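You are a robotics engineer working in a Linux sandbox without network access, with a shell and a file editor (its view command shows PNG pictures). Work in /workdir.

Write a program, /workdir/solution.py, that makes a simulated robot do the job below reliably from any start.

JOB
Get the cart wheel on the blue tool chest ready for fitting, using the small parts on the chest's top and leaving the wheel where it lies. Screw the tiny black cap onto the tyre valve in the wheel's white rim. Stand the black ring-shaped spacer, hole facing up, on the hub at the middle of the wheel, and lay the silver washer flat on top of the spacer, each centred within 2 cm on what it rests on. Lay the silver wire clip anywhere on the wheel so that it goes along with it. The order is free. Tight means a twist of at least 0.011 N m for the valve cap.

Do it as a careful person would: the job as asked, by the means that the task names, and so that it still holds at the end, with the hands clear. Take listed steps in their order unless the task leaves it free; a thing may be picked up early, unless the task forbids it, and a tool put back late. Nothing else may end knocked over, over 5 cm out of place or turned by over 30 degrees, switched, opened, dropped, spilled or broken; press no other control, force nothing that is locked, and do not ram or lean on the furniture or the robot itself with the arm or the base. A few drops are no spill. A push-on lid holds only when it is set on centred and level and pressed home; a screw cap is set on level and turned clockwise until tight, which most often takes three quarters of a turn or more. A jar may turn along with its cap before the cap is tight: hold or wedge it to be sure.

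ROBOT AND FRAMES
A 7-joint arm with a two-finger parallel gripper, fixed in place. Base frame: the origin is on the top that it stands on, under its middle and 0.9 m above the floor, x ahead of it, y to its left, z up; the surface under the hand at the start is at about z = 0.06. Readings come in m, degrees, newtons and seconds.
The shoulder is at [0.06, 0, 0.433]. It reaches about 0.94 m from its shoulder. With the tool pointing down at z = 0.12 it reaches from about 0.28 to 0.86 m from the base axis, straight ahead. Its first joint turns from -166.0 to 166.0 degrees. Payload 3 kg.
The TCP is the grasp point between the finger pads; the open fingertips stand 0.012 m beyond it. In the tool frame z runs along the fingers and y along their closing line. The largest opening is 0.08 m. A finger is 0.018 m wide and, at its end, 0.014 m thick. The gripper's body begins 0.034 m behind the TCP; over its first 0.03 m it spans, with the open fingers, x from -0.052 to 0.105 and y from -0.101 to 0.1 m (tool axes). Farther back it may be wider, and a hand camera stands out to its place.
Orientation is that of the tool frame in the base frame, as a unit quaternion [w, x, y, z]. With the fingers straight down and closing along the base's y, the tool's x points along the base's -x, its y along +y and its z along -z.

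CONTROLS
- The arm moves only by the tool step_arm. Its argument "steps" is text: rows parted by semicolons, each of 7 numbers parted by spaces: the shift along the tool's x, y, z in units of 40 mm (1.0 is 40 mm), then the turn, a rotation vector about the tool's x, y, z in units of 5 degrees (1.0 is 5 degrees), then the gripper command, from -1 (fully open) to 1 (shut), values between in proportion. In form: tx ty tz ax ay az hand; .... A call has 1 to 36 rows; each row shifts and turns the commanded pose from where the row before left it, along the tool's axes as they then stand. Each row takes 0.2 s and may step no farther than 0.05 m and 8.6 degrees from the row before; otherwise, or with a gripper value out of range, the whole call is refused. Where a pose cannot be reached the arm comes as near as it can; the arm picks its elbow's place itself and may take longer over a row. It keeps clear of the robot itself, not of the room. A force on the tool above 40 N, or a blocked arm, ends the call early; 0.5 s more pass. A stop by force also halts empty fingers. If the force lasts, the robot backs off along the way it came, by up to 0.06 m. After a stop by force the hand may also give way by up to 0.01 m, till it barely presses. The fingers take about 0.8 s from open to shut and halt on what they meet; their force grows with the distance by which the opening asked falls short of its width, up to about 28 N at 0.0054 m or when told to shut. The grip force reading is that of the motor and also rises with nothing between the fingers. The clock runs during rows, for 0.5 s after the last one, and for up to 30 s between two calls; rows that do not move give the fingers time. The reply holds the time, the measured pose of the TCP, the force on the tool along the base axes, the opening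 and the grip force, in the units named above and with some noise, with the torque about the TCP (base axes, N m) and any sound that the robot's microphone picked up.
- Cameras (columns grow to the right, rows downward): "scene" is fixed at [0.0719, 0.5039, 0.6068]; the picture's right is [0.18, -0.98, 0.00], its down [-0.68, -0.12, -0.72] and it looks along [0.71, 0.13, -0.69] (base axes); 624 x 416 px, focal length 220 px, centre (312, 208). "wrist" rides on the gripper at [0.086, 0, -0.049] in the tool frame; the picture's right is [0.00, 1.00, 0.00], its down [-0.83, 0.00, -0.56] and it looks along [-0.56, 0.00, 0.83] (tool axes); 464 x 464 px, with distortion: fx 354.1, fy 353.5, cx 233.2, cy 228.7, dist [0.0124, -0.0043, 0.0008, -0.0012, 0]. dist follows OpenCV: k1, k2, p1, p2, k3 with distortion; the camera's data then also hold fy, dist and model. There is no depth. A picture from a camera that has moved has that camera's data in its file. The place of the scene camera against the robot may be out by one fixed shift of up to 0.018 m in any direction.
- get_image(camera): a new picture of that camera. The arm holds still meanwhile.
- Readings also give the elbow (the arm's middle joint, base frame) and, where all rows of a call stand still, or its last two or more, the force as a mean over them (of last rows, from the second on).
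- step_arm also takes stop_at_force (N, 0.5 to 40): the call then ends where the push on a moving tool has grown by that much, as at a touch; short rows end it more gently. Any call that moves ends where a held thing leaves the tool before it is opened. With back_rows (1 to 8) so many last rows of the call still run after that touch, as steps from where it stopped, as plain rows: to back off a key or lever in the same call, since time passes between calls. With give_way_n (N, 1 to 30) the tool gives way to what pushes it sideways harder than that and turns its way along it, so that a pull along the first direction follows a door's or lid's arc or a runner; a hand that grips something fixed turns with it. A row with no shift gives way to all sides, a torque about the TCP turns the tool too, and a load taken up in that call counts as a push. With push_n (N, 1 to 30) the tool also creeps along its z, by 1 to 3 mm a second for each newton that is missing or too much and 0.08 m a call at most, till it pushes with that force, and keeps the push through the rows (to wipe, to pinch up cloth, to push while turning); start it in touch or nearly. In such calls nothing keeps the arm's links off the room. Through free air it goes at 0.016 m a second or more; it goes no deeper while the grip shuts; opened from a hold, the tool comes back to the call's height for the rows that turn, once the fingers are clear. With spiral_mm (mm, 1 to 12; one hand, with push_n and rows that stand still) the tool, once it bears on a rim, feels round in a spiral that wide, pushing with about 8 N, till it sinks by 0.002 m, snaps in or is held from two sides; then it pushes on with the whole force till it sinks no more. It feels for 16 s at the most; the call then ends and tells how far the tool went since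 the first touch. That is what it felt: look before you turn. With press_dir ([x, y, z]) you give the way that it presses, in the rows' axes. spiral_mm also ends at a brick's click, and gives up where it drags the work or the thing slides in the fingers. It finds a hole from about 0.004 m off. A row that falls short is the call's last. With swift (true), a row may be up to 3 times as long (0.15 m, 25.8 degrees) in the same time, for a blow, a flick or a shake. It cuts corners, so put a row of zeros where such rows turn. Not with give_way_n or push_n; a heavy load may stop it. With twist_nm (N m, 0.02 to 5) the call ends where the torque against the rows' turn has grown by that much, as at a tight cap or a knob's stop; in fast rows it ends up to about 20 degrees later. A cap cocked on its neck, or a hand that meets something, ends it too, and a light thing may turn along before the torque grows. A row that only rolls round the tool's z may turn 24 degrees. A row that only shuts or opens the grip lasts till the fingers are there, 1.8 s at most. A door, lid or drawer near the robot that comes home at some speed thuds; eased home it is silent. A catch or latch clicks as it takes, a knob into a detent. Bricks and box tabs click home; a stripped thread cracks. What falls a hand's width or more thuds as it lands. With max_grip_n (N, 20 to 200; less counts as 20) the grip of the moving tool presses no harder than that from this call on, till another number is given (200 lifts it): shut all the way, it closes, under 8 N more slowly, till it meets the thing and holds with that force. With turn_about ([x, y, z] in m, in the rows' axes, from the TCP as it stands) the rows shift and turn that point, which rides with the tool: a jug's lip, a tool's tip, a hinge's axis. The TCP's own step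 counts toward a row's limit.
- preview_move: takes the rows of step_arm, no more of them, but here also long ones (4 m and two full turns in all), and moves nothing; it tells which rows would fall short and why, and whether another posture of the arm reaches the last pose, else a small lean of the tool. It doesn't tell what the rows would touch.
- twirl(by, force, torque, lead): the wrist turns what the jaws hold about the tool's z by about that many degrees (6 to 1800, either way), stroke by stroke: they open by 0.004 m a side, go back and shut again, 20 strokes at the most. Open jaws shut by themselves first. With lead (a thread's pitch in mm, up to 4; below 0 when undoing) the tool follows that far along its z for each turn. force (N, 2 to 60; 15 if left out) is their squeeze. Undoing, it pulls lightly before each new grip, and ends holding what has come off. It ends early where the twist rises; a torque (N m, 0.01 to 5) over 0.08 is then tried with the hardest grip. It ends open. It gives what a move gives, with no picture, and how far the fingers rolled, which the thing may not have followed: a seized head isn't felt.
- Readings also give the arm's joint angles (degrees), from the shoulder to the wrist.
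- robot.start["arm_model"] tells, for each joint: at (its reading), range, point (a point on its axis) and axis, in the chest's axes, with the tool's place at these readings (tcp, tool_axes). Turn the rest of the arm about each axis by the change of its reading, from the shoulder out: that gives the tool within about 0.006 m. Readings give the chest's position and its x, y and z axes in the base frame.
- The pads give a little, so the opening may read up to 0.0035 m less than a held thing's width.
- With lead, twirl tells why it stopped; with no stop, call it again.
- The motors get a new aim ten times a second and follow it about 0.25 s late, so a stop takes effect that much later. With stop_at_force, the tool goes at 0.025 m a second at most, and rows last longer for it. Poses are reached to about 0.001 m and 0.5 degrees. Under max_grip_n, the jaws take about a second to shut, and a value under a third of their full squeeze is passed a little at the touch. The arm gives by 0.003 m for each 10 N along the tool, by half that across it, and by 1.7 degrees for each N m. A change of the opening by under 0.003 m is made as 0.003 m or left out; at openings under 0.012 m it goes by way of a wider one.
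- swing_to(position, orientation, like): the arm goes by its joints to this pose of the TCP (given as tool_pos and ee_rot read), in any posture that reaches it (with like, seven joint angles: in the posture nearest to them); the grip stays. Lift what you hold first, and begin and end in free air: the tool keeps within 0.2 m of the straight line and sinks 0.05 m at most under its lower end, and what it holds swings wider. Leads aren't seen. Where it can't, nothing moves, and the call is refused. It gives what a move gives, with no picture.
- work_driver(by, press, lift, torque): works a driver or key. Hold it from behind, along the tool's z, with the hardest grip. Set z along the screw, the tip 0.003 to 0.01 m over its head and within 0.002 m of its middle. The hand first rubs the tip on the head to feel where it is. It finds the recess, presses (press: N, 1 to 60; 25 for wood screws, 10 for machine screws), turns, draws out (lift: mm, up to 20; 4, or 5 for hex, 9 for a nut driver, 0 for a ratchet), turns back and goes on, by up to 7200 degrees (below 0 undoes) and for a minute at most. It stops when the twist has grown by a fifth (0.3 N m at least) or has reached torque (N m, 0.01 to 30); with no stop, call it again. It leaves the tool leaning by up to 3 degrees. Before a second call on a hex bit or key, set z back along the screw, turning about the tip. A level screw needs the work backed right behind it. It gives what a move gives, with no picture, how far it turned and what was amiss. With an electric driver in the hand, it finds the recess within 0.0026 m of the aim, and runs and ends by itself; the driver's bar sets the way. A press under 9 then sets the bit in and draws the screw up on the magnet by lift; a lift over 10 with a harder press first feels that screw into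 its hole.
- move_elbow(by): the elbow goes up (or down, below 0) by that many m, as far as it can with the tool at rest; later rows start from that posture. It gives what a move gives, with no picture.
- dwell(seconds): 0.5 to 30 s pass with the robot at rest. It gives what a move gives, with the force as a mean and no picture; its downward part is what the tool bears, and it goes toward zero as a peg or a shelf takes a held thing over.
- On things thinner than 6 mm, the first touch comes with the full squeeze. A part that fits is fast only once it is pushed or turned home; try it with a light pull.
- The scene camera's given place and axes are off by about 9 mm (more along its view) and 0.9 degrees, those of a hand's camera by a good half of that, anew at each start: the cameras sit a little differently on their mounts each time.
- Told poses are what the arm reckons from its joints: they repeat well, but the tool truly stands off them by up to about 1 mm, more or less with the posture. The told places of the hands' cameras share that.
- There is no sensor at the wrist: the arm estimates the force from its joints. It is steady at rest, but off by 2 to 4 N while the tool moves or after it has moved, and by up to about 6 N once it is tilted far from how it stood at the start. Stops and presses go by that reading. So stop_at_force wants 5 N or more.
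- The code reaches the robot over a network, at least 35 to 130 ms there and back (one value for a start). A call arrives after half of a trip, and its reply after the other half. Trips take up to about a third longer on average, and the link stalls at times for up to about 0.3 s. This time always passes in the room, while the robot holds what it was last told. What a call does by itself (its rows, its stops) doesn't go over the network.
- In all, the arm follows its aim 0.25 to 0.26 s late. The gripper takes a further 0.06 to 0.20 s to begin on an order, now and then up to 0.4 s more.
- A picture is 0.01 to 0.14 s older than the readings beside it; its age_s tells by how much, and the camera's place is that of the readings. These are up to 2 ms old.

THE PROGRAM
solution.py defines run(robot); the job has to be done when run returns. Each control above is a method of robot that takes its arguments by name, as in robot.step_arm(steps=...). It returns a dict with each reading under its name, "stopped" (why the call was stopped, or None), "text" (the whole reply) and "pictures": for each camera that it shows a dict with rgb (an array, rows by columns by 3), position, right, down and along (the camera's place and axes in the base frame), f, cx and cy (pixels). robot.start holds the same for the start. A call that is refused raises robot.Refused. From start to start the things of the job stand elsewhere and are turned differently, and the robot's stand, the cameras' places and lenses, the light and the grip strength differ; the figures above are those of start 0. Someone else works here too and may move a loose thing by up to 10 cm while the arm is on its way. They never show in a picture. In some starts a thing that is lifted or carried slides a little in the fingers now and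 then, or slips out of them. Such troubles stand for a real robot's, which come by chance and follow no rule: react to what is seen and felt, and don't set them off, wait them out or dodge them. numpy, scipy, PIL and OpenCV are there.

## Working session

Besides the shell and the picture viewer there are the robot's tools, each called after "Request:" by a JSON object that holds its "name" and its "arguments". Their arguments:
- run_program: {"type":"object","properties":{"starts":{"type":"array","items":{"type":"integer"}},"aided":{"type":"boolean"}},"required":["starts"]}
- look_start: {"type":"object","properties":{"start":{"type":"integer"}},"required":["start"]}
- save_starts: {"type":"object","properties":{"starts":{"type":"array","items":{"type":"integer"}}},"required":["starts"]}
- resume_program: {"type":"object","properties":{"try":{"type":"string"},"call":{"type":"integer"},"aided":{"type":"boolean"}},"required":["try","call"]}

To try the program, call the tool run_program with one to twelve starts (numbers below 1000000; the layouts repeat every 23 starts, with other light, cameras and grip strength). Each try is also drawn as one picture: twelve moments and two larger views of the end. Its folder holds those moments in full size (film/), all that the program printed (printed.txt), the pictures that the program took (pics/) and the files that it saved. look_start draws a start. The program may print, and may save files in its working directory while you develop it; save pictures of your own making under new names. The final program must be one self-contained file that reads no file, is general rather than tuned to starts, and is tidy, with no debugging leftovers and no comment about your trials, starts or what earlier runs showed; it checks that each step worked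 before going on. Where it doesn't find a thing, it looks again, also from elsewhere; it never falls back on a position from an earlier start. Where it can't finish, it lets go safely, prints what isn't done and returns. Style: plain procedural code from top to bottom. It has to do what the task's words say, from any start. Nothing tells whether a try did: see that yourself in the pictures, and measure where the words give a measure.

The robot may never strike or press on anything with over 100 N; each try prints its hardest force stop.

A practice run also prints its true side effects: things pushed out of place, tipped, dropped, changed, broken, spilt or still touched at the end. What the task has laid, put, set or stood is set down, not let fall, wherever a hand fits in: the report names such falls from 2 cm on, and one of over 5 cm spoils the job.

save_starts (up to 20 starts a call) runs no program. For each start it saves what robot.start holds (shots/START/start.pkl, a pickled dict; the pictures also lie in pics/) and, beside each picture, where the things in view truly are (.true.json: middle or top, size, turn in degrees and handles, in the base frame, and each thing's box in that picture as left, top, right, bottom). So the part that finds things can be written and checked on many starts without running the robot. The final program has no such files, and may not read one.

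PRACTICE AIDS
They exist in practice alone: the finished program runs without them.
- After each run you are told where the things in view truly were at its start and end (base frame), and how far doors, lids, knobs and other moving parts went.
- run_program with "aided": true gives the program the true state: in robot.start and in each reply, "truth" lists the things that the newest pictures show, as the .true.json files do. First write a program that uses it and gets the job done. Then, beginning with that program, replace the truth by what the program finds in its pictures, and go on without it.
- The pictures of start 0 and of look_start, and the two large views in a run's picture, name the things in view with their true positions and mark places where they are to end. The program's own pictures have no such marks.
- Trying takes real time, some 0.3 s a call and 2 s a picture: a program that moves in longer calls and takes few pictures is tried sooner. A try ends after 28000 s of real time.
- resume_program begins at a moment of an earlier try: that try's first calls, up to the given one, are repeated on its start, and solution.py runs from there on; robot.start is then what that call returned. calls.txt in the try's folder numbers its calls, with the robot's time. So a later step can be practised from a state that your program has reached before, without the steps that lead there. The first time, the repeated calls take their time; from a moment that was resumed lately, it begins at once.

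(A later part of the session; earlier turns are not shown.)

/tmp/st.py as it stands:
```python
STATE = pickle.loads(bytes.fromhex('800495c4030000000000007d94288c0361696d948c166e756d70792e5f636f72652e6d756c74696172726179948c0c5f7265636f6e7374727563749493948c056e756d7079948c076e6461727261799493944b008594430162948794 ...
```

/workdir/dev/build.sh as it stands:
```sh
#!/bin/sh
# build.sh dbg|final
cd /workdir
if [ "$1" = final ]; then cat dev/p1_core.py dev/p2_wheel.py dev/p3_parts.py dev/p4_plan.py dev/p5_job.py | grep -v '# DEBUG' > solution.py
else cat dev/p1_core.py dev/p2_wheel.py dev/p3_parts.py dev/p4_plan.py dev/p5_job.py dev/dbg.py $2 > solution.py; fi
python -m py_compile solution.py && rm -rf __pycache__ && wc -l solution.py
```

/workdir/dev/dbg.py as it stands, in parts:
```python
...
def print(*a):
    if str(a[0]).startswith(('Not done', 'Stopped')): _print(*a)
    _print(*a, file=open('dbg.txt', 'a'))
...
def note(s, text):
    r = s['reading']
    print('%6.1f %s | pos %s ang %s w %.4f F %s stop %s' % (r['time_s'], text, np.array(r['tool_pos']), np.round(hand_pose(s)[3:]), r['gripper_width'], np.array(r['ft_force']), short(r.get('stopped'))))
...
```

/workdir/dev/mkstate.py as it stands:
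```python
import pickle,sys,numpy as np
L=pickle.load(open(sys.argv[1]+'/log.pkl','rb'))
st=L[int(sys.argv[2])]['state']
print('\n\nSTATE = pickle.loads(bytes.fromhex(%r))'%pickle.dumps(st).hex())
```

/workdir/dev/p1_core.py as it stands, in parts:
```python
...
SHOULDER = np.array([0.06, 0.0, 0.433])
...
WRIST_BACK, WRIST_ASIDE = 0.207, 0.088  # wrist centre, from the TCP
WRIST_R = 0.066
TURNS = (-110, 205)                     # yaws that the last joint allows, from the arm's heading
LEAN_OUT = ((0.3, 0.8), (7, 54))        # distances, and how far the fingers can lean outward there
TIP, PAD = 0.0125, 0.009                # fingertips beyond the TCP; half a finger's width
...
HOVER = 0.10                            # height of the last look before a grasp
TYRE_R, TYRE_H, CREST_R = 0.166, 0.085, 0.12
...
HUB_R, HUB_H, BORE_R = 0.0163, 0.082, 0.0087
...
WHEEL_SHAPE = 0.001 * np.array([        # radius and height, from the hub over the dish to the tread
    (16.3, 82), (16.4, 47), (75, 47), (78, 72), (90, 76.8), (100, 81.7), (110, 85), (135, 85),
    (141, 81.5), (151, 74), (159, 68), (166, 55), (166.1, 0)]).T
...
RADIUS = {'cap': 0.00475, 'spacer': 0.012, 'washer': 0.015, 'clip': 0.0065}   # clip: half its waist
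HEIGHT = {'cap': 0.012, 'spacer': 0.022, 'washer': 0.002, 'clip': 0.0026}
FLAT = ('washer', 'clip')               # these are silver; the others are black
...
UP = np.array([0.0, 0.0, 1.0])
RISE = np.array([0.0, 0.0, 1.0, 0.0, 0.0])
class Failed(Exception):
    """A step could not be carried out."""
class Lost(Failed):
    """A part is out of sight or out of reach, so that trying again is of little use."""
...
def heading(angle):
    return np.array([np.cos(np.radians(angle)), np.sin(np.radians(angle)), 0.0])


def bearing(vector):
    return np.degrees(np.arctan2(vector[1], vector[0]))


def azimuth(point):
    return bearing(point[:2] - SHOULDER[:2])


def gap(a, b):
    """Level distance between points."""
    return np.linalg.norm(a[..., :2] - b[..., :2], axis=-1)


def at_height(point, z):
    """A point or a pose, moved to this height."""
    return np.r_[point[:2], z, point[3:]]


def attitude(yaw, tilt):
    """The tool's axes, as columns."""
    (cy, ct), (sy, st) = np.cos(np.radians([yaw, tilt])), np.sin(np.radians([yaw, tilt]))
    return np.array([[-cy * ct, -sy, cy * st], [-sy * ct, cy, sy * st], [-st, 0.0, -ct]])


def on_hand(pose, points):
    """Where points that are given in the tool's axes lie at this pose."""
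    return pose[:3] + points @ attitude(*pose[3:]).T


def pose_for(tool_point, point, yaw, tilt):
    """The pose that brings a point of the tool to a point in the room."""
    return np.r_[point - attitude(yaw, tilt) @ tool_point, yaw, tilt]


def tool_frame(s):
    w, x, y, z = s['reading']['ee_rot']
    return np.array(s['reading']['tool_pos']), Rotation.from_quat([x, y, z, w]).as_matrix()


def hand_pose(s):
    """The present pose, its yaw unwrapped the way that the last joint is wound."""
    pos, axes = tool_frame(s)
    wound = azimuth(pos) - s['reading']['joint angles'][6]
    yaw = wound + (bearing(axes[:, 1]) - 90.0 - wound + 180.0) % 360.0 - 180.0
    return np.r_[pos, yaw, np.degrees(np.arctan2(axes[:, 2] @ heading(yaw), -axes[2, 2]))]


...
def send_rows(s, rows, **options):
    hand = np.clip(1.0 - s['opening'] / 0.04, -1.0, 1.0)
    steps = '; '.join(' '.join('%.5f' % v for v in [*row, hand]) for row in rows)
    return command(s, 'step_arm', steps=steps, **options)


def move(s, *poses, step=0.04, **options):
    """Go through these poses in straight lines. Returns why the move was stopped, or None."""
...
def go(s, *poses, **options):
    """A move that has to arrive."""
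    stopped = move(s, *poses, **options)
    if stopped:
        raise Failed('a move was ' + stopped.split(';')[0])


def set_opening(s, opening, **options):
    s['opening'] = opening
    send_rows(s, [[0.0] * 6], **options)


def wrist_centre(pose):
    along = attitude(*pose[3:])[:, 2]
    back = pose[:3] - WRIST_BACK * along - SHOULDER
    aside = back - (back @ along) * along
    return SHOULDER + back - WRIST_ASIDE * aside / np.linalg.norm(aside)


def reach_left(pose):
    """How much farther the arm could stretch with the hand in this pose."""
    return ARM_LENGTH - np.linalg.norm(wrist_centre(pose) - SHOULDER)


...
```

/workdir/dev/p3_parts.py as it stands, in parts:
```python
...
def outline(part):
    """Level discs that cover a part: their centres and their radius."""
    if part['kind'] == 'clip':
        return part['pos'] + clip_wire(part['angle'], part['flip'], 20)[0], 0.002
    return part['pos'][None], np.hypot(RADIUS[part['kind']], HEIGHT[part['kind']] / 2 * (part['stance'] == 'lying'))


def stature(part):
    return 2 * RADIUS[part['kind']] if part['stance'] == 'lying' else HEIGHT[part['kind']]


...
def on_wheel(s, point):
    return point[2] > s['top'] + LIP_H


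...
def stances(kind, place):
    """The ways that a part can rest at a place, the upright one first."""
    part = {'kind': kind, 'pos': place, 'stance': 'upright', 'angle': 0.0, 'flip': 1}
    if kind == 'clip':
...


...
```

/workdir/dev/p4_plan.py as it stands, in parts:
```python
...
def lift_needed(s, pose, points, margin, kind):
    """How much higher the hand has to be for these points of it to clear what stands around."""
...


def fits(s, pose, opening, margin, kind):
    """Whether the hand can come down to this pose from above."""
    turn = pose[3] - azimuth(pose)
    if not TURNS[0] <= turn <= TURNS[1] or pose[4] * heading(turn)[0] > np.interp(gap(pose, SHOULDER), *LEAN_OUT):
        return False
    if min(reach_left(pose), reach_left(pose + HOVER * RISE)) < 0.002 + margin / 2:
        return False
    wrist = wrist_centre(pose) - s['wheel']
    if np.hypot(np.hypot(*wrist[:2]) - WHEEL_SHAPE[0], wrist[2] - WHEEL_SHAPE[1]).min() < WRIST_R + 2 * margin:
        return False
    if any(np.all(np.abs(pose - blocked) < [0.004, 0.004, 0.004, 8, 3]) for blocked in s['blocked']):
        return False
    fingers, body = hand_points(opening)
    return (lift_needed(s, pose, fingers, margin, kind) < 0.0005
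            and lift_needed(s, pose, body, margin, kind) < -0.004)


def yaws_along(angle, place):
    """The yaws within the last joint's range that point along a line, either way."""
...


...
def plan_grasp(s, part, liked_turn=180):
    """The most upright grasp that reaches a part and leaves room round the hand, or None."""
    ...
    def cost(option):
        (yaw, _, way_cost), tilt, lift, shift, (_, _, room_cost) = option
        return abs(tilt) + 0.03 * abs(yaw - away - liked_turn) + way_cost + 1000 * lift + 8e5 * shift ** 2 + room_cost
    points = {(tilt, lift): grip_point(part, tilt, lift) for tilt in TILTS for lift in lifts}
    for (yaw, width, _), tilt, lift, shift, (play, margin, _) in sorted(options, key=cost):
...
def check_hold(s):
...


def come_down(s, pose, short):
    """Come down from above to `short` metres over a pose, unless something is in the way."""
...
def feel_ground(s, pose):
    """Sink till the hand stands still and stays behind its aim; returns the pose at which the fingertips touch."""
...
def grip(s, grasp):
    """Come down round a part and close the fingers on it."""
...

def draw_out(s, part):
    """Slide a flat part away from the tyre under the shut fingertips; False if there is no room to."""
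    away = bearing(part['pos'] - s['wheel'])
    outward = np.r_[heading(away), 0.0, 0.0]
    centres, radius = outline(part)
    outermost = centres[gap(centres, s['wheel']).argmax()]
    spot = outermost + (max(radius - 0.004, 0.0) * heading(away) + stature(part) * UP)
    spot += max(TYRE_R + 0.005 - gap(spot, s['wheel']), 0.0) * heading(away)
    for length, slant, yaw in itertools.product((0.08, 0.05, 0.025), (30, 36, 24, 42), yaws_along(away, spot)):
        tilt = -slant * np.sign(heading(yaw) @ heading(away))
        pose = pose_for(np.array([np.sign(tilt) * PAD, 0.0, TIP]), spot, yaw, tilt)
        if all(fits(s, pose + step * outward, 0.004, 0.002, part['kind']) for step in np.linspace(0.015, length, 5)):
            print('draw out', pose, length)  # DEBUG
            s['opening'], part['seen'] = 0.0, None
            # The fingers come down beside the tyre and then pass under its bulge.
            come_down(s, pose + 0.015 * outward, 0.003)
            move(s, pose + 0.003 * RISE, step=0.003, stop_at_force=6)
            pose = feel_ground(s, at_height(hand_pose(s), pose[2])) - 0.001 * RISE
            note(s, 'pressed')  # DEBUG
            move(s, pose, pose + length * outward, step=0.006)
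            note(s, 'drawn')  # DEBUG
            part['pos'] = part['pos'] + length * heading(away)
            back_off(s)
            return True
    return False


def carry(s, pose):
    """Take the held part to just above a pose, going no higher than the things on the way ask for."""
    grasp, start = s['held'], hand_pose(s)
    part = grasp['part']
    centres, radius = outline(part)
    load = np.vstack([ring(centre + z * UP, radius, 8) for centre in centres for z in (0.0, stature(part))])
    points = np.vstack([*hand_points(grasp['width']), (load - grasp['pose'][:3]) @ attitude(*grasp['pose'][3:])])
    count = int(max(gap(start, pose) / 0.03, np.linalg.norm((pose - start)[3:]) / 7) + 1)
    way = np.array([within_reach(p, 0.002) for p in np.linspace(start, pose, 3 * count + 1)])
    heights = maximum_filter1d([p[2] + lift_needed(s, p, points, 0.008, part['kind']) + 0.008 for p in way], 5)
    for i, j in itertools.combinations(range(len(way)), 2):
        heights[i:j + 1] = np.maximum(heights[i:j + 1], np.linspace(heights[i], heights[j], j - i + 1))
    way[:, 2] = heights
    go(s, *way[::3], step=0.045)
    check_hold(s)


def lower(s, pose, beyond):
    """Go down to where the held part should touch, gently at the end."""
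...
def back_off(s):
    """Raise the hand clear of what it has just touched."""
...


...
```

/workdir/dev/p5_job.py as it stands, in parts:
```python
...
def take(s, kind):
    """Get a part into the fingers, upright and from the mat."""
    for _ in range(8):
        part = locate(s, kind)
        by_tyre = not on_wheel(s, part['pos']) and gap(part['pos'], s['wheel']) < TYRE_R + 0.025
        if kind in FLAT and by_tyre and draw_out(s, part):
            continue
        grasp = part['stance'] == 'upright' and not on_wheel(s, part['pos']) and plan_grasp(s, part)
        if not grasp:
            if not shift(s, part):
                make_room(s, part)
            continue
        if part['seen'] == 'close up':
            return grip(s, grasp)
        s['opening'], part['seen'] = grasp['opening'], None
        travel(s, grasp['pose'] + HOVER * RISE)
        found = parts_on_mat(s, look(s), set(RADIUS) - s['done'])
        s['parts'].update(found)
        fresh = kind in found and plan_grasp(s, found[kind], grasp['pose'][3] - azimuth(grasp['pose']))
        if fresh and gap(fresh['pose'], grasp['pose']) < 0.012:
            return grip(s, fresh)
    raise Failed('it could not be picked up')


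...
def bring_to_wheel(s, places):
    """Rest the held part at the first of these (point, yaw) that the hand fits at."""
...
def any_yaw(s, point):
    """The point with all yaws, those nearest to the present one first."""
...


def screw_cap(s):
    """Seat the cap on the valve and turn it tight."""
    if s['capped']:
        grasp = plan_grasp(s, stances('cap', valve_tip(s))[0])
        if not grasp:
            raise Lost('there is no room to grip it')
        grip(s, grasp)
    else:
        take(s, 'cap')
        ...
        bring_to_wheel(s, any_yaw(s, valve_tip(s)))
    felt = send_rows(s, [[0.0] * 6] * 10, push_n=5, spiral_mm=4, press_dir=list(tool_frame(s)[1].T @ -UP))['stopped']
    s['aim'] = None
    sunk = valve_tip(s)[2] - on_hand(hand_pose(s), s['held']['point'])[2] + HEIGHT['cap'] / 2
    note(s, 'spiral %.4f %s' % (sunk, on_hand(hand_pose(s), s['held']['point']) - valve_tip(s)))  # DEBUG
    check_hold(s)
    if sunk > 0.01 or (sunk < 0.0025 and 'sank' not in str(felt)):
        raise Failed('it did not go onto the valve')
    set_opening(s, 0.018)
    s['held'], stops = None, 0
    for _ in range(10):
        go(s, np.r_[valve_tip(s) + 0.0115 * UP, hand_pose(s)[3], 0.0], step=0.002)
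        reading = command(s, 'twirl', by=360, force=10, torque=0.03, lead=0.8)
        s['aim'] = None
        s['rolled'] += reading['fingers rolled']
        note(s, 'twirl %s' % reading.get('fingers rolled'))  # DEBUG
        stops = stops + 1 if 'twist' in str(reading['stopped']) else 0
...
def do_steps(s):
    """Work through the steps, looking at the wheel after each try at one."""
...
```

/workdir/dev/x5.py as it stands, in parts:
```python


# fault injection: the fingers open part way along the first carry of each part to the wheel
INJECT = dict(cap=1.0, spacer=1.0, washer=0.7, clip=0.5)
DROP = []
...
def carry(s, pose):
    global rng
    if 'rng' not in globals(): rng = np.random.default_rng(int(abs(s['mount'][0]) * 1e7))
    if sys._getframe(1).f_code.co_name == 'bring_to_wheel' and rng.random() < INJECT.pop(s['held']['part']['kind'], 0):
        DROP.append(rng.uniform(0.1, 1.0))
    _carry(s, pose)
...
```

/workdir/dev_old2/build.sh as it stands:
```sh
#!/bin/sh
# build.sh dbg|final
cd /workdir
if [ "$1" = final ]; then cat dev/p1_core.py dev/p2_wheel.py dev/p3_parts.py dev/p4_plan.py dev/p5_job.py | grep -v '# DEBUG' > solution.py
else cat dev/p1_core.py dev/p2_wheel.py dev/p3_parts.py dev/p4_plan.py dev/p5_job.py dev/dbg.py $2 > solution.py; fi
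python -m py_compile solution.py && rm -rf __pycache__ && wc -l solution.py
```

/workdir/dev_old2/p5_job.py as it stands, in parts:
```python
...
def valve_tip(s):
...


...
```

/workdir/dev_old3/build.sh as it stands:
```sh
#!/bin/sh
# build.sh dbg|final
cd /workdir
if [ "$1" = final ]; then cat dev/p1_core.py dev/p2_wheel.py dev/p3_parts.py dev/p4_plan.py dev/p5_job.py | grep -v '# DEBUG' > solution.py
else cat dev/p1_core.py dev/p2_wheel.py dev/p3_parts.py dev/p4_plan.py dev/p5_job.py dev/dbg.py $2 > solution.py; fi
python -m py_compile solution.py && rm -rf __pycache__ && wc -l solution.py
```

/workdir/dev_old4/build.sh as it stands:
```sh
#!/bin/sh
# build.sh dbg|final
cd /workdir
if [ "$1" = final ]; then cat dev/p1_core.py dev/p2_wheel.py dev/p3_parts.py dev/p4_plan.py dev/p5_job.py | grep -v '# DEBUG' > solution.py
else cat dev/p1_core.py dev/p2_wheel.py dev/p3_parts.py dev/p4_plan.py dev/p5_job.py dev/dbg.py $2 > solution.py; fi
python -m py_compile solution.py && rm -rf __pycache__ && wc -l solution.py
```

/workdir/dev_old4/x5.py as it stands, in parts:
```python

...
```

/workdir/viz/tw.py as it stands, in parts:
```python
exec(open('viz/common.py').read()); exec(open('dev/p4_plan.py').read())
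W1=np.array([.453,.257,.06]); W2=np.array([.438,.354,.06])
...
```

```bash
cd /workdir && python - <<'E'
p='dev/p1_core.py'; t=open(p).read()
t=t.replace("WRIST_R = 0.066\n","FOREARM_R = 0.074\n")
open(p,'w').write(t)
p='dev/p4_plan.py'; t=open(p).read()
t=t.replace('''def fits(s, pose, opening, margin, kind):''','''def forearm_room(s, pose):
    """How far the forearm, which bulges to one side of the wrist, stays from the wheel and a stack on its hub."""
    wrist = wrist_centre(pose)
    axes = np.array([SHOULDER - wrist, np.cross(attitude(*pose[3:])[:, 2], SHOULDER - wrist)])
    axes /= np.linalg.norm(axes, axis=1, keepdims=True)
    points = wrist + np.array(list(itertools.product((0.0, 0.06, 0.12), (0.0, 0.05)))) @ axes
    radii, heights = np.c_[WHEEL_SHAPE, (RADIUS['washer'], HUB_H + HEIGHT['spacer'])]
    return np.hypot(gap(points, s['wheel'])[:, None] - radii, points[:, 2:] - s['top'] - heights).min() - FOREARM_R


def fits(s, pose, opening, margin, kind):''')
t=t.replace('''    if min(reach_left(pose), reach_left(pose + HOVER * RISE)) < 0.002 + margin / 2:
        return False
    wrist = wrist_centre(pose) - s['wheel']
    if np.hypot(np.hypot(*wrist[:2]) - WHEEL_SHAPE[0], wrist[2] - WHEEL_SHAPE[1]).min() < WRIST_R + 2 * margin:
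        return False
''','''    if min(reach_left(pose), reach_left(pose + HOVER * RISE)) < 0.002 + margin / 2 or forearm_room(s, pose) < margin:
        return False
''')
t=t.replace('''    heights = maximum_filter1d([p[2] + lift_needed(s, p, points, 0.008, part['kind']) + 0.008 for p in way], 5)
''','''    lifts = [max(lift_needed(s, p, points, 0.008, part['kind']), -forearm_room(s, p)) for p in way]
    heights = maximum_filter1d(way[:, 2] + lifts + 0.008, 5)
''')
old=t[t.index("def draw_out(s, part):"):t.index("def carry(s, pose):")]
new='''def slide(s, part, direction):
    """Draw a flat part over the mat under the shut fingertips; False if there is no room to."""
    along = np.r_[heading(direction), 0.0, 0.0]
    centres, radius = outline(part)
    spot = centres[(centres @ along[:3]).argmax()] + max(radius - 0.004, 0.0) * along[:3] + stature(part) * UP
    spot += max(TYRE_R + 0.005 - gap(spot, s['wheel']), 0.0) * along[:3]
    for length, slant, yaw in itertools.product((0.08, 0.05, 0.025), range(24, 44, 3), yaws_along(direction, spot)):
        tilt = -slant * np.sign(heading(yaw) @ along[:3])
        pose = pose_for(np.array([np.sign(tilt) * PAD, 0.0, TIP]), spot, yaw, tilt)
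        way = pose + np.linspace(0.015, length, 5)[:, None] * along
        if reach_left(pose) > 0.002 and all(fits(s, step, 0.004, 0.002, part['kind']) for step in way):
            print('slide', pose, length)  # DEBUG
            s['opening'], part['seen'] = 0.0, None
            # The fingers come down short of the spot, which may lie under the tyre's bulge.
            come_down(s, way[0], 0.003)
            move(s, pose + 0.003 * RISE, step=0.003, stop_at_force=6)
            pose = feel_ground(s, at_height(hand_pose(s), pose[2])) - 0.001 * RISE
            move(s, pose, pose + length * along, step=0.006)
            note(s, 'drawn')  # DEBUG
            part['pos'] = part['pos'] + length * along[:3]
            back_off(s)
            return True
    return False


'''
t=t.replace(old,new)
open(p,'w').write(t)
p='dev/p5_job.py'; t=open(p).read()
old=t[t.index("        by_tyre = not on_wheel"):t.index("        if not grasp:\n            if not shift")]
new='''        on_mat = not on_wheel(s, part['pos'])
        grasp = part['stance'] == 'upright' and on_mat and plan_grasp(s, part)
        if kind in FLAT and on_mat:
            if gap(part['pos'], s['wheel']) < TYRE_R + 0.025 and slide(s, part, bearing(part['pos'] - s['wheel'])):
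                continue
            if not grasp and slide(s, part, azimuth(part['pos']) + 180):
                continue
'''
t=t.replace(old,new)
open(p,'w').write(t)
E
python viz/ta.py | cut -c1-140; python viz/tw.py >/dev/null; cat >> viz/tw.py <<'E'
for n,w,p in D: print(n, round(1000*forearm_room({'wheel':w,'top':.06},np.array(p,float))))
E
python viz/tw.py "[.6776,.5919,.1042,214,-36]" | tail -8
```

```text
0 cap d0.773 t0 y180 o6 | spacer d0.773 t0 y180 o6 | washer d0.797 t-4 y180 o6 | clip d0.809 t-8 y192 o6
1 cap d0.652 t0 y180 o6 | spacer d0.783 t0 y180 o6 | washer d0.787 t-2 y180 o6 | clip d0.707 t0 y197 o6
2 cap d0.730 t0 y180 o6 | spacer d0.848 t-22 y180 o6 | washer d0.854 t-28 y189 o5 | clip d0.750 t0 y188 o6
3 cap d0.731 t0 y180 o6 | spacer d0.792 t-2 y180 o6 | washer d0.753 t0 y119 o6 | clip d0.751 t0 y189 o6
4 cap d0.713 t0 y180 o6 | spacer d0.751 t0 y180 o6 | washer d0.754 t0 y180 o6 | clip d0.675 t0 y177 o6
5 cap d0.773 t0 y180 o6 | spacer d0.730 t0 y180 o6 | washer d0.816 t-12 y180 o6 | clip d0.809 t-8 y192 o6
6 cap d0.723 t0 y180 o6 | spacer d0.757 t0 y180 o6 | washer d0.741 t0 y180 o6 | clip d0.760 t0 y193 o6
7 cap d0.723 t0 y100 o6 | spacer d0.729 t0 y180 o6 | washer d0.841 t-22 y180 o6 | clip d0.761 t4 y193 o6
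8 cap d0.722 t0 y180 o6 | spacer d0.754 t0 y180 o6 | washer d0.750 t0 y140 o6 | clip d0.759 t0 y193 o6
9 cap d0.723 t0 y180 o6 | spacer d0.762 t0 y180 o6 | washer d0.732 t0 y180 o6 | clip d0.760 t0 y193 o6
10 cap d0.652 t0 y200 o6 | spacer d0.780 t0 y180 o6 | washer d0.752 t0 y180 o6 | clip d0.707 t0 y197 o6
11 cap d0.723 t0 y180 o6 | spacer d0.789 t-2 y180 o6 | washer d0.794 t-4 y180 o6 | clip d0.761 t0 y193 o6
12 cap d0.731 t0 y180 o6 | spacer d0.831 t-16 y180 o6 | washer d0.812 t-10 y180 o6 | clip d0.751 t0 y189 o6
13 cap d0.653 t0 y180 o6 | spacer d0.664 t0 y180 o6 | washer d0.700 t0 y180 o6 | clip d0.707 t0 y197 o6
14 cap d0.721 t0 y180 o6 | spacer d0.767 t0 y180 o6 | washer d0.708 t0 y180 o6 | clip d0.770 t0 y195 o6
15 cap d0.652 t0 y180 o6 | spacer d0.677 t0 y180 o6 | washer d0.756 t0 y180 o6 | clip d0.706 t0 y197 o6
16 cap d0.722 t0 y180 o6 | spacer d0.799 t-6 y180 o6 | washer d0.739 t0 y180 o6 | clip d0.760 t0 y193 o6
17 cap d0.652 t0 y180 o6 | spacer d0.656 t0 y180 o6 | washer d0.685 t0 y180 o6 | clip d0.707 t0 y197 o6
18 cap d0.656 t0 y180 o6 | spacer d0.722 t0 y180 o6 | washer d0.647 t0 y180 o6 | clip d0.692 t0 y193 o6
19 cap d0.723 t0 y180 o6 | spacer d0.734 t0 y180 o6 | washer d0.812 t-10 y180 o6 | clip d0.760 t0 y193 o6
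20 cap d0.668 t0 y180 o6 | spacer d0.750 t0 y180 o6 | washer d0.670 t0 y190 o6 | clip d0.737 t0 y200 o6
21 cap d0.652 t0 y180 o6 | spacer d0.798 t-4 y180 o6 | washer d0.670 t0 y190 o6 | clip d0.707 t0 y197 o6
22 cap d0.722 t0 y180 o6 | spacer d0.853 t-26 y180 o6 | washer d0.805 t-8 y180 o6 | clip d0.760 t0 y193 o6
A blk -14
B blk -20
C blk 3
D ok? -5
D 40N -5
E ok 13
L2 ok 1
x -2
```

```bash
cd /workdir && python - <<'E'
p='dev/p5_job.py'; t=open(p).read()
old=t[t.index("def screw_cap(s):"):t.index("    set_opening(s, 0.018)")]
new='''def seat_cap(s):
    """Feel round with the held cap till it sinks onto the valve."""
    start = hand_pose(s)
    for width in (2, 3, 2, 4, 6):
        down = list(tool_frame(s)[1].T @ -UP)
        felt = send_rows(s, [[0.0] * 6] * 10, push_n=5, spiral_mm=width, press_dir=down)['stopped']
        s['aim'] = None
        sunk = valve_tip(s)[2] - on_hand(hand_pose(s), s['held']['point'])[2] + HEIGHT['cap'] / 2
        note(s, 'spiral %d %.4f %s' % (width, sunk, on_hand(hand_pose(s), s['held']['point']) - valve_tip(s)))  # DEBUG
        check_hold(s)
        if sunk > 0.01:
            break
        if sunk > 0.0025 or 'sank' in str(felt):
            return
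        go(s, hand_pose(s) + 0.004 * RISE, start + 0.004 * RISE, step=0.002)
        lower(s, start, 0.008)
    raise Failed('it did not go onto the valve')


def screw_cap(s):
    """Seat the cap on the valve and turn it tight."""
    if s['capped']:
        grasp = plan_grasp(s, stances('cap', valve_tip(s))[0])
        if not grasp:
            raise Lost('there is no room to grip it')
        grip(s, grasp)
    else:
        take(s, 'cap')
        s['rolled'] = 0.0
        bring_to_wheel(s, any_yaw(s, valve_tip(s)))
    seat_cap(s)
'''
t=t.replace(old,new)
open(p,'w').write(t)
E
cat > dev/x7.py <<'E'

def _run(robot):
    s = dict(STATE, robot=robot, reading=robot.start, aim=None, trouble={})
    note(s, 'start')
    seat_cap(s)
E
python dev/mkstate.py runs/026_start112 16 > /tmp/st.py; cat /tmp/st.py dev/x7.py > /tmp/x.py; sh dev/build.sh dbg /tmp/x.py
```

```text
1428 solution.py
```

Request:
{"name": "resume_program", "arguments": {"try": "runs/026_start112", "call": 41, "aided": true}}

```text
start 112: the program ran to its end; ended at 78 s after 1 calls; force stops 0; side effects: valve cap is still touched; picture: runs/027_start112/film.png
truly, at the start (base frame, m): cart wheel middle [0.24, -0.425, 0.103], turned -126.0 degrees; wheel spacer middle [0.513, -0.597, 0.071], turned 157.0 degrees; axle washer middle [0.421, -0.565, 0.061], turned 125.0 degrees; axle clip middle [0.37, -0.672, 0.061], turned 45.0 degrees
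truly, at the end (base frame, m): cart wheel middle [0.239, -0.425, 0.103], turned -126.0 degrees; wheel spacer middle [0.513, -0.597, 0.071], turned 157.0 degrees; axle washer middle [0.421, -0.565, 0.061], turned 125.0 degrees; axle clip middle [0.37, -0.672, 0.061], turned 45.0 degrees; valve cap middle [0.209, -0.467, 0.134], turned 31.0 degrees; top tool chest drawer middle [0.417, -0.432, -0.03], slid to 0.0 (shut 0.0, open 0.375)
truly, parts that move: top tool chest drawer slides from 0 (shut) to 375 (open) mm: 0 at the start, 0 to 0 on the way, 0 at the end
```

```bash
cd /workdir && cut -c1-220 runs/027_start112/dbg.txt; python dev/mkstate.py runs/026_start99 16 > /tmp/st.py; cat /tmp/st.py dev/x7.py > /tmp/x.py; sh dev/build.sh dbg /tmp/x.py
```

```text
  72.5 start | pos [ 0.2086 -0.4669  0.1482] ang [120.   0.] w 0.0092 F [-0.3  1.1  2.8] stop row 5: touch
  78.4 step_arm STOP row 10: it sank and bears again, or is held from two sides {'the tool went since the first touch': [0.0003, -0.0015, -0.0051]}
  78.4 spiral 2 0.0043 [ 0.0006 -0.0013  0.0017] | pos [ 0.2091 -0.4684  0.1429] ang [120.   0.] w 0.0092 F [-1.  1.  0.] stop row 10: it sank and bears again, or is held from two sides
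1428 solution.py
```

Request:
{"name": "resume_program", "arguments": {"try": "runs/026_start99", "call": 42, "aided": true}}

```text
start 99: the program ran to its end; ended at 86 s after 1 calls; force stops 0; side effects: valve cap is still touched; picture: runs/028_start99/film.png
truly, at the start (base frame, m): cart wheel middle [0.513, 0.288, 0.103], turned 47.0 degrees; wheel spacer middle [0.537, 0.55, 0.071], turned -46.0 degrees; axle washer middle [0.671, 0.576, 0.061], turned 37.0 degrees; axle clip middle [0.707, 0.405, 0.061], turned 135.0 degrees
truly, at the end (base frame, m): cart wheel middle [0.513, 0.289, 0.103], turned 47.0 degrees; wheel spacer middle [0.537, 0.55, 0.071], turned -46.0 degrees; axle washer middle [0.671, 0.576, 0.061], turned 37.0 degrees; axle clip middle [0.707, 0.405, 0.061], turned 135.0 degrees; valve cap middle [0.548, 0.327, 0.134], turned 151.0 degrees; top tool chest drawer middle [0.467, 0.452, -0.03], slid to 0.0 (shut 0.0, open 0.375)
truly, parts that move: top tool chest drawer slides from 0 (shut) to 375 (open) mm: 0 at the start, 0 to 0 on the way, 0 at the end
```

```bash
cd /workdir && cut -c1-220 runs/028_start99/dbg.txt
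```

```text
  74.4 start | pos [0.5486 0.3279 0.1472] ang [151.  -0.] w 0.0090 F [-1.5 -0.1 -0.1] stop row 5: touch
  86.1 step_arm STOP row 10: it sank and bears again, or is held from two sides {'the tool went since the first touch': [-0.0017, -0.0007, -0.0052]}
  86.1 spiral 2 0.0048 [-0.0009 -0.0003  0.0012] | pos [0.5472 0.327  0.1419] ang [151.  -0.] w 0.0081 F [-0.5 -1.  -0.5] stop row 10: it sank and bears again, or is held from two sides
```

```bash
cd /workdir && sed -i 's/for width in (2, 3, 2, 4, 6):/for width in (2, 3, 3, 4, 6):/' dev/p5_job.py
cat > dev/x8.py <<'E'

def _run(robot):
    s = dict(STATE, robot=robot, reading=robot.start, aim=None, trouble={}, before=None, blocked=[])
    do_steps(s)
    print('done', s['done'], s['trouble'])
E
grep -n 'review t=35\|review t=36' runs/026_start88/dbg.txt | cut -c1-60; awk '$2>345 && $2<357' runs/026_start88/calls.txt
```

```text
55:SEEN 28 review t=355 spacer[452 258  94]/0/101 washer[747
56:LOOK 29 review t=359
57:LOOK 30 review t=364
58:LOOK 31 review t=368
95 346.1 s step_arm
96 347.1 s step_arm
97 348.3 s step_arm
98 349.9 s step_arm
99 352.7 s swing_to
100 355.1 s step_arm
101 355.3 s get_image
```

```bash
cd /workdir && python dev/mkstate.py runs/026_start88 28 > /tmp/st.py; cat /tmp/st.py dev/x8.py > /tmp/x.py; sh dev/build.sh dbg /tmp/x.py
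```

```text
1428 solution.py
```

Request:
{"name": "resume_program", "arguments": {"try": "runs/026_start88", "call": 101, "aided": true}}

```text
start 88: the program ran to its end; ended at 703 s after 148 calls; force stops 0; side effects: none; picture: runs/029_start88/film.png
truly, at the start (base frame, m): cart wheel middle [0.453, 0.257, 0.103], turned -170.0 degrees; wheel spacer middle [0.581, 0.518, 0.071], turned 100.0 degrees; axle washer middle [0.676, 0.529, 0.061], turned 59.0 degrees; axle clip middle [0.707, 0.405, 0.061], turned 135.0 degrees
truly, at the end (base frame, m): cart wheel middle [0.453, 0.257, 0.103], turned -170.0 degrees; wheel spacer middle [0.452, 0.258, 0.154], turned 101.0 degrees; axle washer middle [0.753, 0.555, 0.061], turned 75.0 degrees; axle clip middle [0.56, 0.314, 0.146], turned 30.0 degrees; valve cap middle [0.401, 0.248, 0.132], turned 134.0 degrees; top tool chest drawer middle [0.467, 0.452, -0.03], slid to 0.0 (shut 0.0, open 0.375); second tool chest drawer middle [0.467, 0.452, -0.126], slid to 0.0 (shut 0.0, open 0.375)
truly, parts that move: top tool chest drawer slides from 0 (shut) to 375 (open) mm: 0 at the start, 0 to 0 on the way, 0 at the end; second tool chest drawer slides from 0 (shut) to 375 (open) mm: 0 at the start, 0 to 0 on the way, 0 at the end; third tool chest drawer slides from 0 (shut) to 375 (open) mm: 0 at the start, 0 to 0 on the way, 0 at the end; fourth tool chest drawer slides from 0 (shut) to 375 (open) mm: 0 at the start, 0 to 0 on the way, 0 at the end
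```

```bash
cd /workdir && grep -v 'LOOK\|SEEN\|review\|wheel check' runs/029_start88/dbg.txt | cut -c1-180
```

```text
examined [747. 536.   0.] [('clip', 0.25), ('washer', 0.89)] washer upright [747.4 536.7   1.2] -7.0
feel 0.0 0.0002 -0.1
feel 0.0015 -0.0002 2.7
 416.6 gripped | pos [0.7422 0.5303 0.0753] ang [238. -36.] w 0.0000 F [-0.2 -0.1  0.1] stop None
 416.6 FAILED washer it is not in the fingers | pos [0.7422 0.5303 0.0753] ang [238. -36.] w 0.0000 F [-0.2 -0.1  0.1] stop None
examined [752. 554.   0.] [('clip', 0.34), ('washer', 0.85)] washer upright [752.9 555.    1.2] -7.0
 464.0 FAILED washer there is no room to grip it | pos [0.6721 0.4927 0.1516] ang [-51.  -5.] w 0.0795 F [-0.1  1.3 -0.3] stop None
examined [752. 554.   0.] [('clip', 0.34), ('washer', 0.89)] washer upright [752.7 555.    1.2] -7.0
 529.3 FAILED washer there is no room to grip it | pos [0.672  0.4931 0.1524] ang [-51.  -5.] w 0.0795 F [0.4 2.2 0.5] stop None
examined [752. 554.   0.] [('clip', 0.32), ('washer', 0.89)] washer upright [752.9 555.2   1.2] -7.0
 594.7 FAILED washer there is no room to grip it | pos [0.6725 0.4925 0.151 ] ang [-51.  -5.] w 0.0795 F [-2.3  0.4 -0.3] stop None
feel 0.0 -0.0001 0.3
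feel 0.0015 -0.0002 2.4
 649.8 gripped | pos [0.7056 0.4008 0.0726] ang [225.  -0.] w 0.0114 F [-1.   1.8  0.5] stop None
  656.4 step_arm STOP row 4: touch {}
 656.4 touch -0.0002 | pos [0.5566 0.3159 0.1575] ang [120.   0.] w 0.0114 F [-1.2  1.6  0.9] stop row 4: touch
examined [557. 316.  86.] [('clip', 0.71)] clip upright [557.1 315.2  86.5] 300
done {'clip', 'cap', 'spacer'} {'washer': Lost('there is no room to grip it')}
```

```bash
cd /workdir && python - <<'E'
p='dev/p5_job.py'; t=open(p).read()
old=t[t.index("        on_mat = not on_wheel"):t.index("        if not grasp:\n            if not shift")]
new='''        on_mat = not on_wheel(s, part['pos'])
        if kind in FLAT and on_mat:
            # A steep hand pinches a flat part badly, so it is first drawn to where the hand can stand upright.
            if gap(part['pos'], s['wheel']) < TYRE_R + 0.025 and slide(s, part, bearing(part['pos'] - s['wheel'])):
                continue
            if gap(part['pos'], SHOULDER) > 0.835 and slide(s, part, azimuth(part['pos']) + 180):
                continue
        grasp = part['stance'] == 'upright' and on_mat and plan_grasp(s, part)
'''
t=t.replace(old,new)
open(p,'w').write(t)
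p='dev/p4_plan.py'; t=open(p).read()
t=t.replace('''        return abs(tilt) + 0.03 * abs(yaw - away - liked_turn) + way_cost + 1000 * lift + 8e5 * shift ** 2 + room_cost
''','''        off_centre = 8e5 * shift ** 2 + 1000 * abs(shift * tilt) * (kind == 'washer')
        return abs(tilt) + 0.03 * abs(yaw - away - liked_turn) + way_cost + 1000 * lift + off_centre + room_cost
''')
open(p,'w').write(t)
E
cat /tmp/st.py dev/x8.py > /tmp/x.py; sh dev/build.sh dbg /tmp/x.py
```

```text
1430 solution.py
```

Request:
{"name": "resume_program", "arguments": {"try": "runs/026_start88", "call": 101, "aided": true}}

```text
start 88: the program ran to its end; ended at 599 s after 111 calls; force stops 0; side effects: none; picture: runs/030_start88/film.png
truly, at the start (base frame, m): cart wheel middle [0.453, 0.257, 0.103], turned -170.0 degrees; wheel spacer middle [0.581, 0.518, 0.071], turned 100.0 degrees; axle washer middle [0.676, 0.529, 0.061], turned 59.0 degrees; axle clip middle [0.707, 0.405, 0.061], turned 135.0 degrees
truly, at the end (base frame, m): cart wheel middle [0.453, 0.257, 0.103], turned -170.0 degrees; wheel spacer middle [0.452, 0.258, 0.154], turned 101.0 degrees; axle washer middle [0.453, 0.259, 0.166], turned 62.0 degrees; axle clip middle [0.56, 0.315, 0.146], turned 30.0 degrees; valve cap middle [0.401, 0.248, 0.132], turned 134.0 degrees; top tool chest drawer middle [0.467, 0.452, -0.03], slid to 0.0 (shut 0.0, open 0.375); second tool chest drawer middle [0.467, 0.452, -0.126], slid to 0.0 (shut 0.0, open 0.375)
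truly, parts that move: top tool chest drawer slides from 0 (shut) to 375 (open) mm: 0 at the start, 0 to 0 on the way, 0 at the end; second tool chest drawer slides from 0 (shut) to 375 (open) mm: 0 at the start, 0 to 0 on the way, 0 at the end; third tool chest drawer slides from 0 (shut) to 375 (open) mm: 0 at the start, 0 to 0 on the way, 0 at the end; fourth tool chest drawer slides from 0 (shut) to 375 (open) mm: 0 at the start, 0 to 0 on the way, 0 at the end
```

```bash
cd /workdir && grep -v 'LOOK\|SEEN\|review\|wheel check' runs/030_start88/dbg.txt | cut -c1-180
```

```text
examined [747. 536.   0.] [('washer', 0.86), ('clip', 0.25)] washer upright [747.4 536.7   1.2] -7.0
slide [ 0.7393  0.5304  0.0776 37.9813 33.    ] 0.025
feel 0.0 -0.0001 1.0
feel 0.0015 0.0001 3.8
 411.3 drawn | pos [0.7196 0.5141 0.0775] ang [38. 33.] w 0.0000 F [1.2 2.6 3.2] stop None
examined [728. 522.   0.] [('washer', 0.89), ('clip', 0.18)] washer upright [728.4 522.2   1.2] -7.0
slide [  0.7222   0.5174   0.0773 217.9992 -24.    ] 0.08
feel 0.0 -0.0001 0.5
feel 0.0015 -0.0002 2.2
 464.1 drawn | pos [0.6588 0.4677 0.0756] ang [218. -24.] w 0.0000 F [0.1 2.  0.3] stop None
examined [710. 507.   0.] [('washer', 0.87), ('clip', 0.19)] washer upright [709.9 507.5   1.2] -7.0
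feel 0.0 0.0001 1.0
feel 0.0015 -0.0001 4.7
 502.5 gripped | pos [0.7125 0.5092 0.0746] ang [218. -16.] w 0.0264 F [0.1 0.8 2.8] stop None
  508.3 step_arm STOP row 4: touch {}
 508.3 touch -0.0000 | pos [0.4543 0.2599 0.1787] ang [218. -16.] w 0.0264 F [-1.3  0.   0.9] stop row 4: touch
feel 0.0 0.0006 1.4
feel 0.0015 0.0001 3.3
 545.7 gripped | pos [0.7061 0.4017 0.0725] ang [225.   0.] w 0.0114 F [0.  1.2 1.1] stop None
  552.6 step_arm STOP row 6: touch {}
 552.6 touch -0.0002 | pos [0.5565 0.3169 0.1575] ang [120.  -0.] w 0.0114 F [-0.9  0.6 -0.3] stop row 6: touch
examined [557. 317.  86.] [('clip', 0.6)] clip upright [556.5 317.1  86.5] 300
done {'clip', 'washer', 'cap', 'spacer'} {}
```

```bash
cd /workdir && grep -h "heard" runs/02[346]*/dbg.txt | sed "s/.*'heard'/heard/" | sort | uniq -c | sort -rn | head; grep -h twirl runs/026_start9[02]/dbg.txt | cut -c1-200 | head -14; for k in 85 88 90 92 93 94 97 99 104 106 112 114; do echo -n "$k: "; grep -h ' twirl [0-9]' runs/026_start$k/dbg.txt | awk '{printf "%s ", $3}'; echo; done
```

```text
 105.6 twirl 360.0 | pos [ 0.4852 -0.1902  0.1443] ang [-11.  -0.] w 0.0163 F [0.5 0.8 1.2] stop None
 152.3 twirl 360.0 | pos [ 0.4851 -0.1901  0.1445] ang [-131.   -0.] w 0.0154 F [ 2.1 -0.3  0.7] stop None
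 222.6 twirl 336.0 | pos [ 0.4844 -0.1898  0.1439] ang [102.  -0.] w 0.0154 F [1.1 1.  0.2] stop None
  235.8 twirl STOP the twist at the wrist rose to the torque asked for {'fingers rolled': 9.0}
 235.8 twirl 9.0 | pos [ 0.4849 -0.1909  0.1447] ang [89. -0.] w 0.0163 F [ 2.  -1.1 -0.6] stop the twist at the wrist rose to the torque asked for
  248.2 twirl STOP the twist at the wrist rose to the torque asked for {'fingers rolled': 2.0}
 248.2 twirl 2.0 | pos [ 0.485  -0.1904  0.1444] ang [73. -0.] w 0.0154 F [ 1.4 -2.7  0.2] stop the twist at the wrist rose to the torque asked for
 107.2 twirl 360.0 | pos [0.4326 0.2735 0.1427] ang [52. -0.] w 0.0163 F [-1.6  0.6  0.3] stop None
 153.8 twirl 360.0 | pos [0.4326 0.2739 0.1447] ang [51. -0.] w 0.0152 F [-2.   0.8 -0.1] stop None
  214.7 twirl STOP the twist at the wrist rose to the torque asked for {'fingers rolled': 335.0}
 214.7 twirl 335.0 | pos [0.4326 0.2743 0.143 ] ang [130.  -1.] w 0.0152 F [-1.4  0.2 -0.4] stop the twist at the wrist rose to the torque asked for
  227.1 twirl STOP the twist at the wrist rose to the torque asked for {'fingers rolled': 2.0}
 227.1 twirl 2.0 | pos [0.4331 0.274  0.1442] ang [128.  -0.] w 0.0152 F [-1.7 -0.5  0.1] stop the twist at the wrist rose to the torque asked for
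85: 360.0 360.0 297.0 2.0 
88: 360.0 360.0 330.0 2.0 
90: 360.0 360.0 336.0 9.0 2.0 
92: 360.0 360.0 335.0 2.0 
93: 360.0 360.0 316.0 3.0 
94: 360.0 360.0 341.0 2.0 
97: 357.0 360.0 331.0 2.0 
99: 360.0 360.0 360.0 28.0 2.0 
104: 360.0 360.0 304.0 2.0 
106: 360.0 360.0 318.0 3.0 
112: 360.0 360.0 318.0 2.0 
114: 360.0 331.0 346.0 2.0 
```

```bash
cd /workdir && python - <<'E'
t=open('dev/x5.py').read()
t=t.replace("INJECT = dict(cap=1.0, spacer=1.0, washer=0.7, clip=0.5)","INJECT = dict(cap=0.9, spacer=0.7, washer=1.0, clip=1.0)")
t=t.replace("        DROP.append(rng.uniform(0.1, 1.0))","""        fs = np.linspace(0, 1, 100); rs = gap(np.linspace(hand_pose(s), pose, 100), s['wheel'])
        DROP.append(max(0.12, fs[np.argmax(rs < rng.uniform(0.15, 0.21))]))""")
open('dev/x9.py','w').write(t)
E
sh dev/build.sh dbg dev/x9.py
```

```text
1442 solution.py
```

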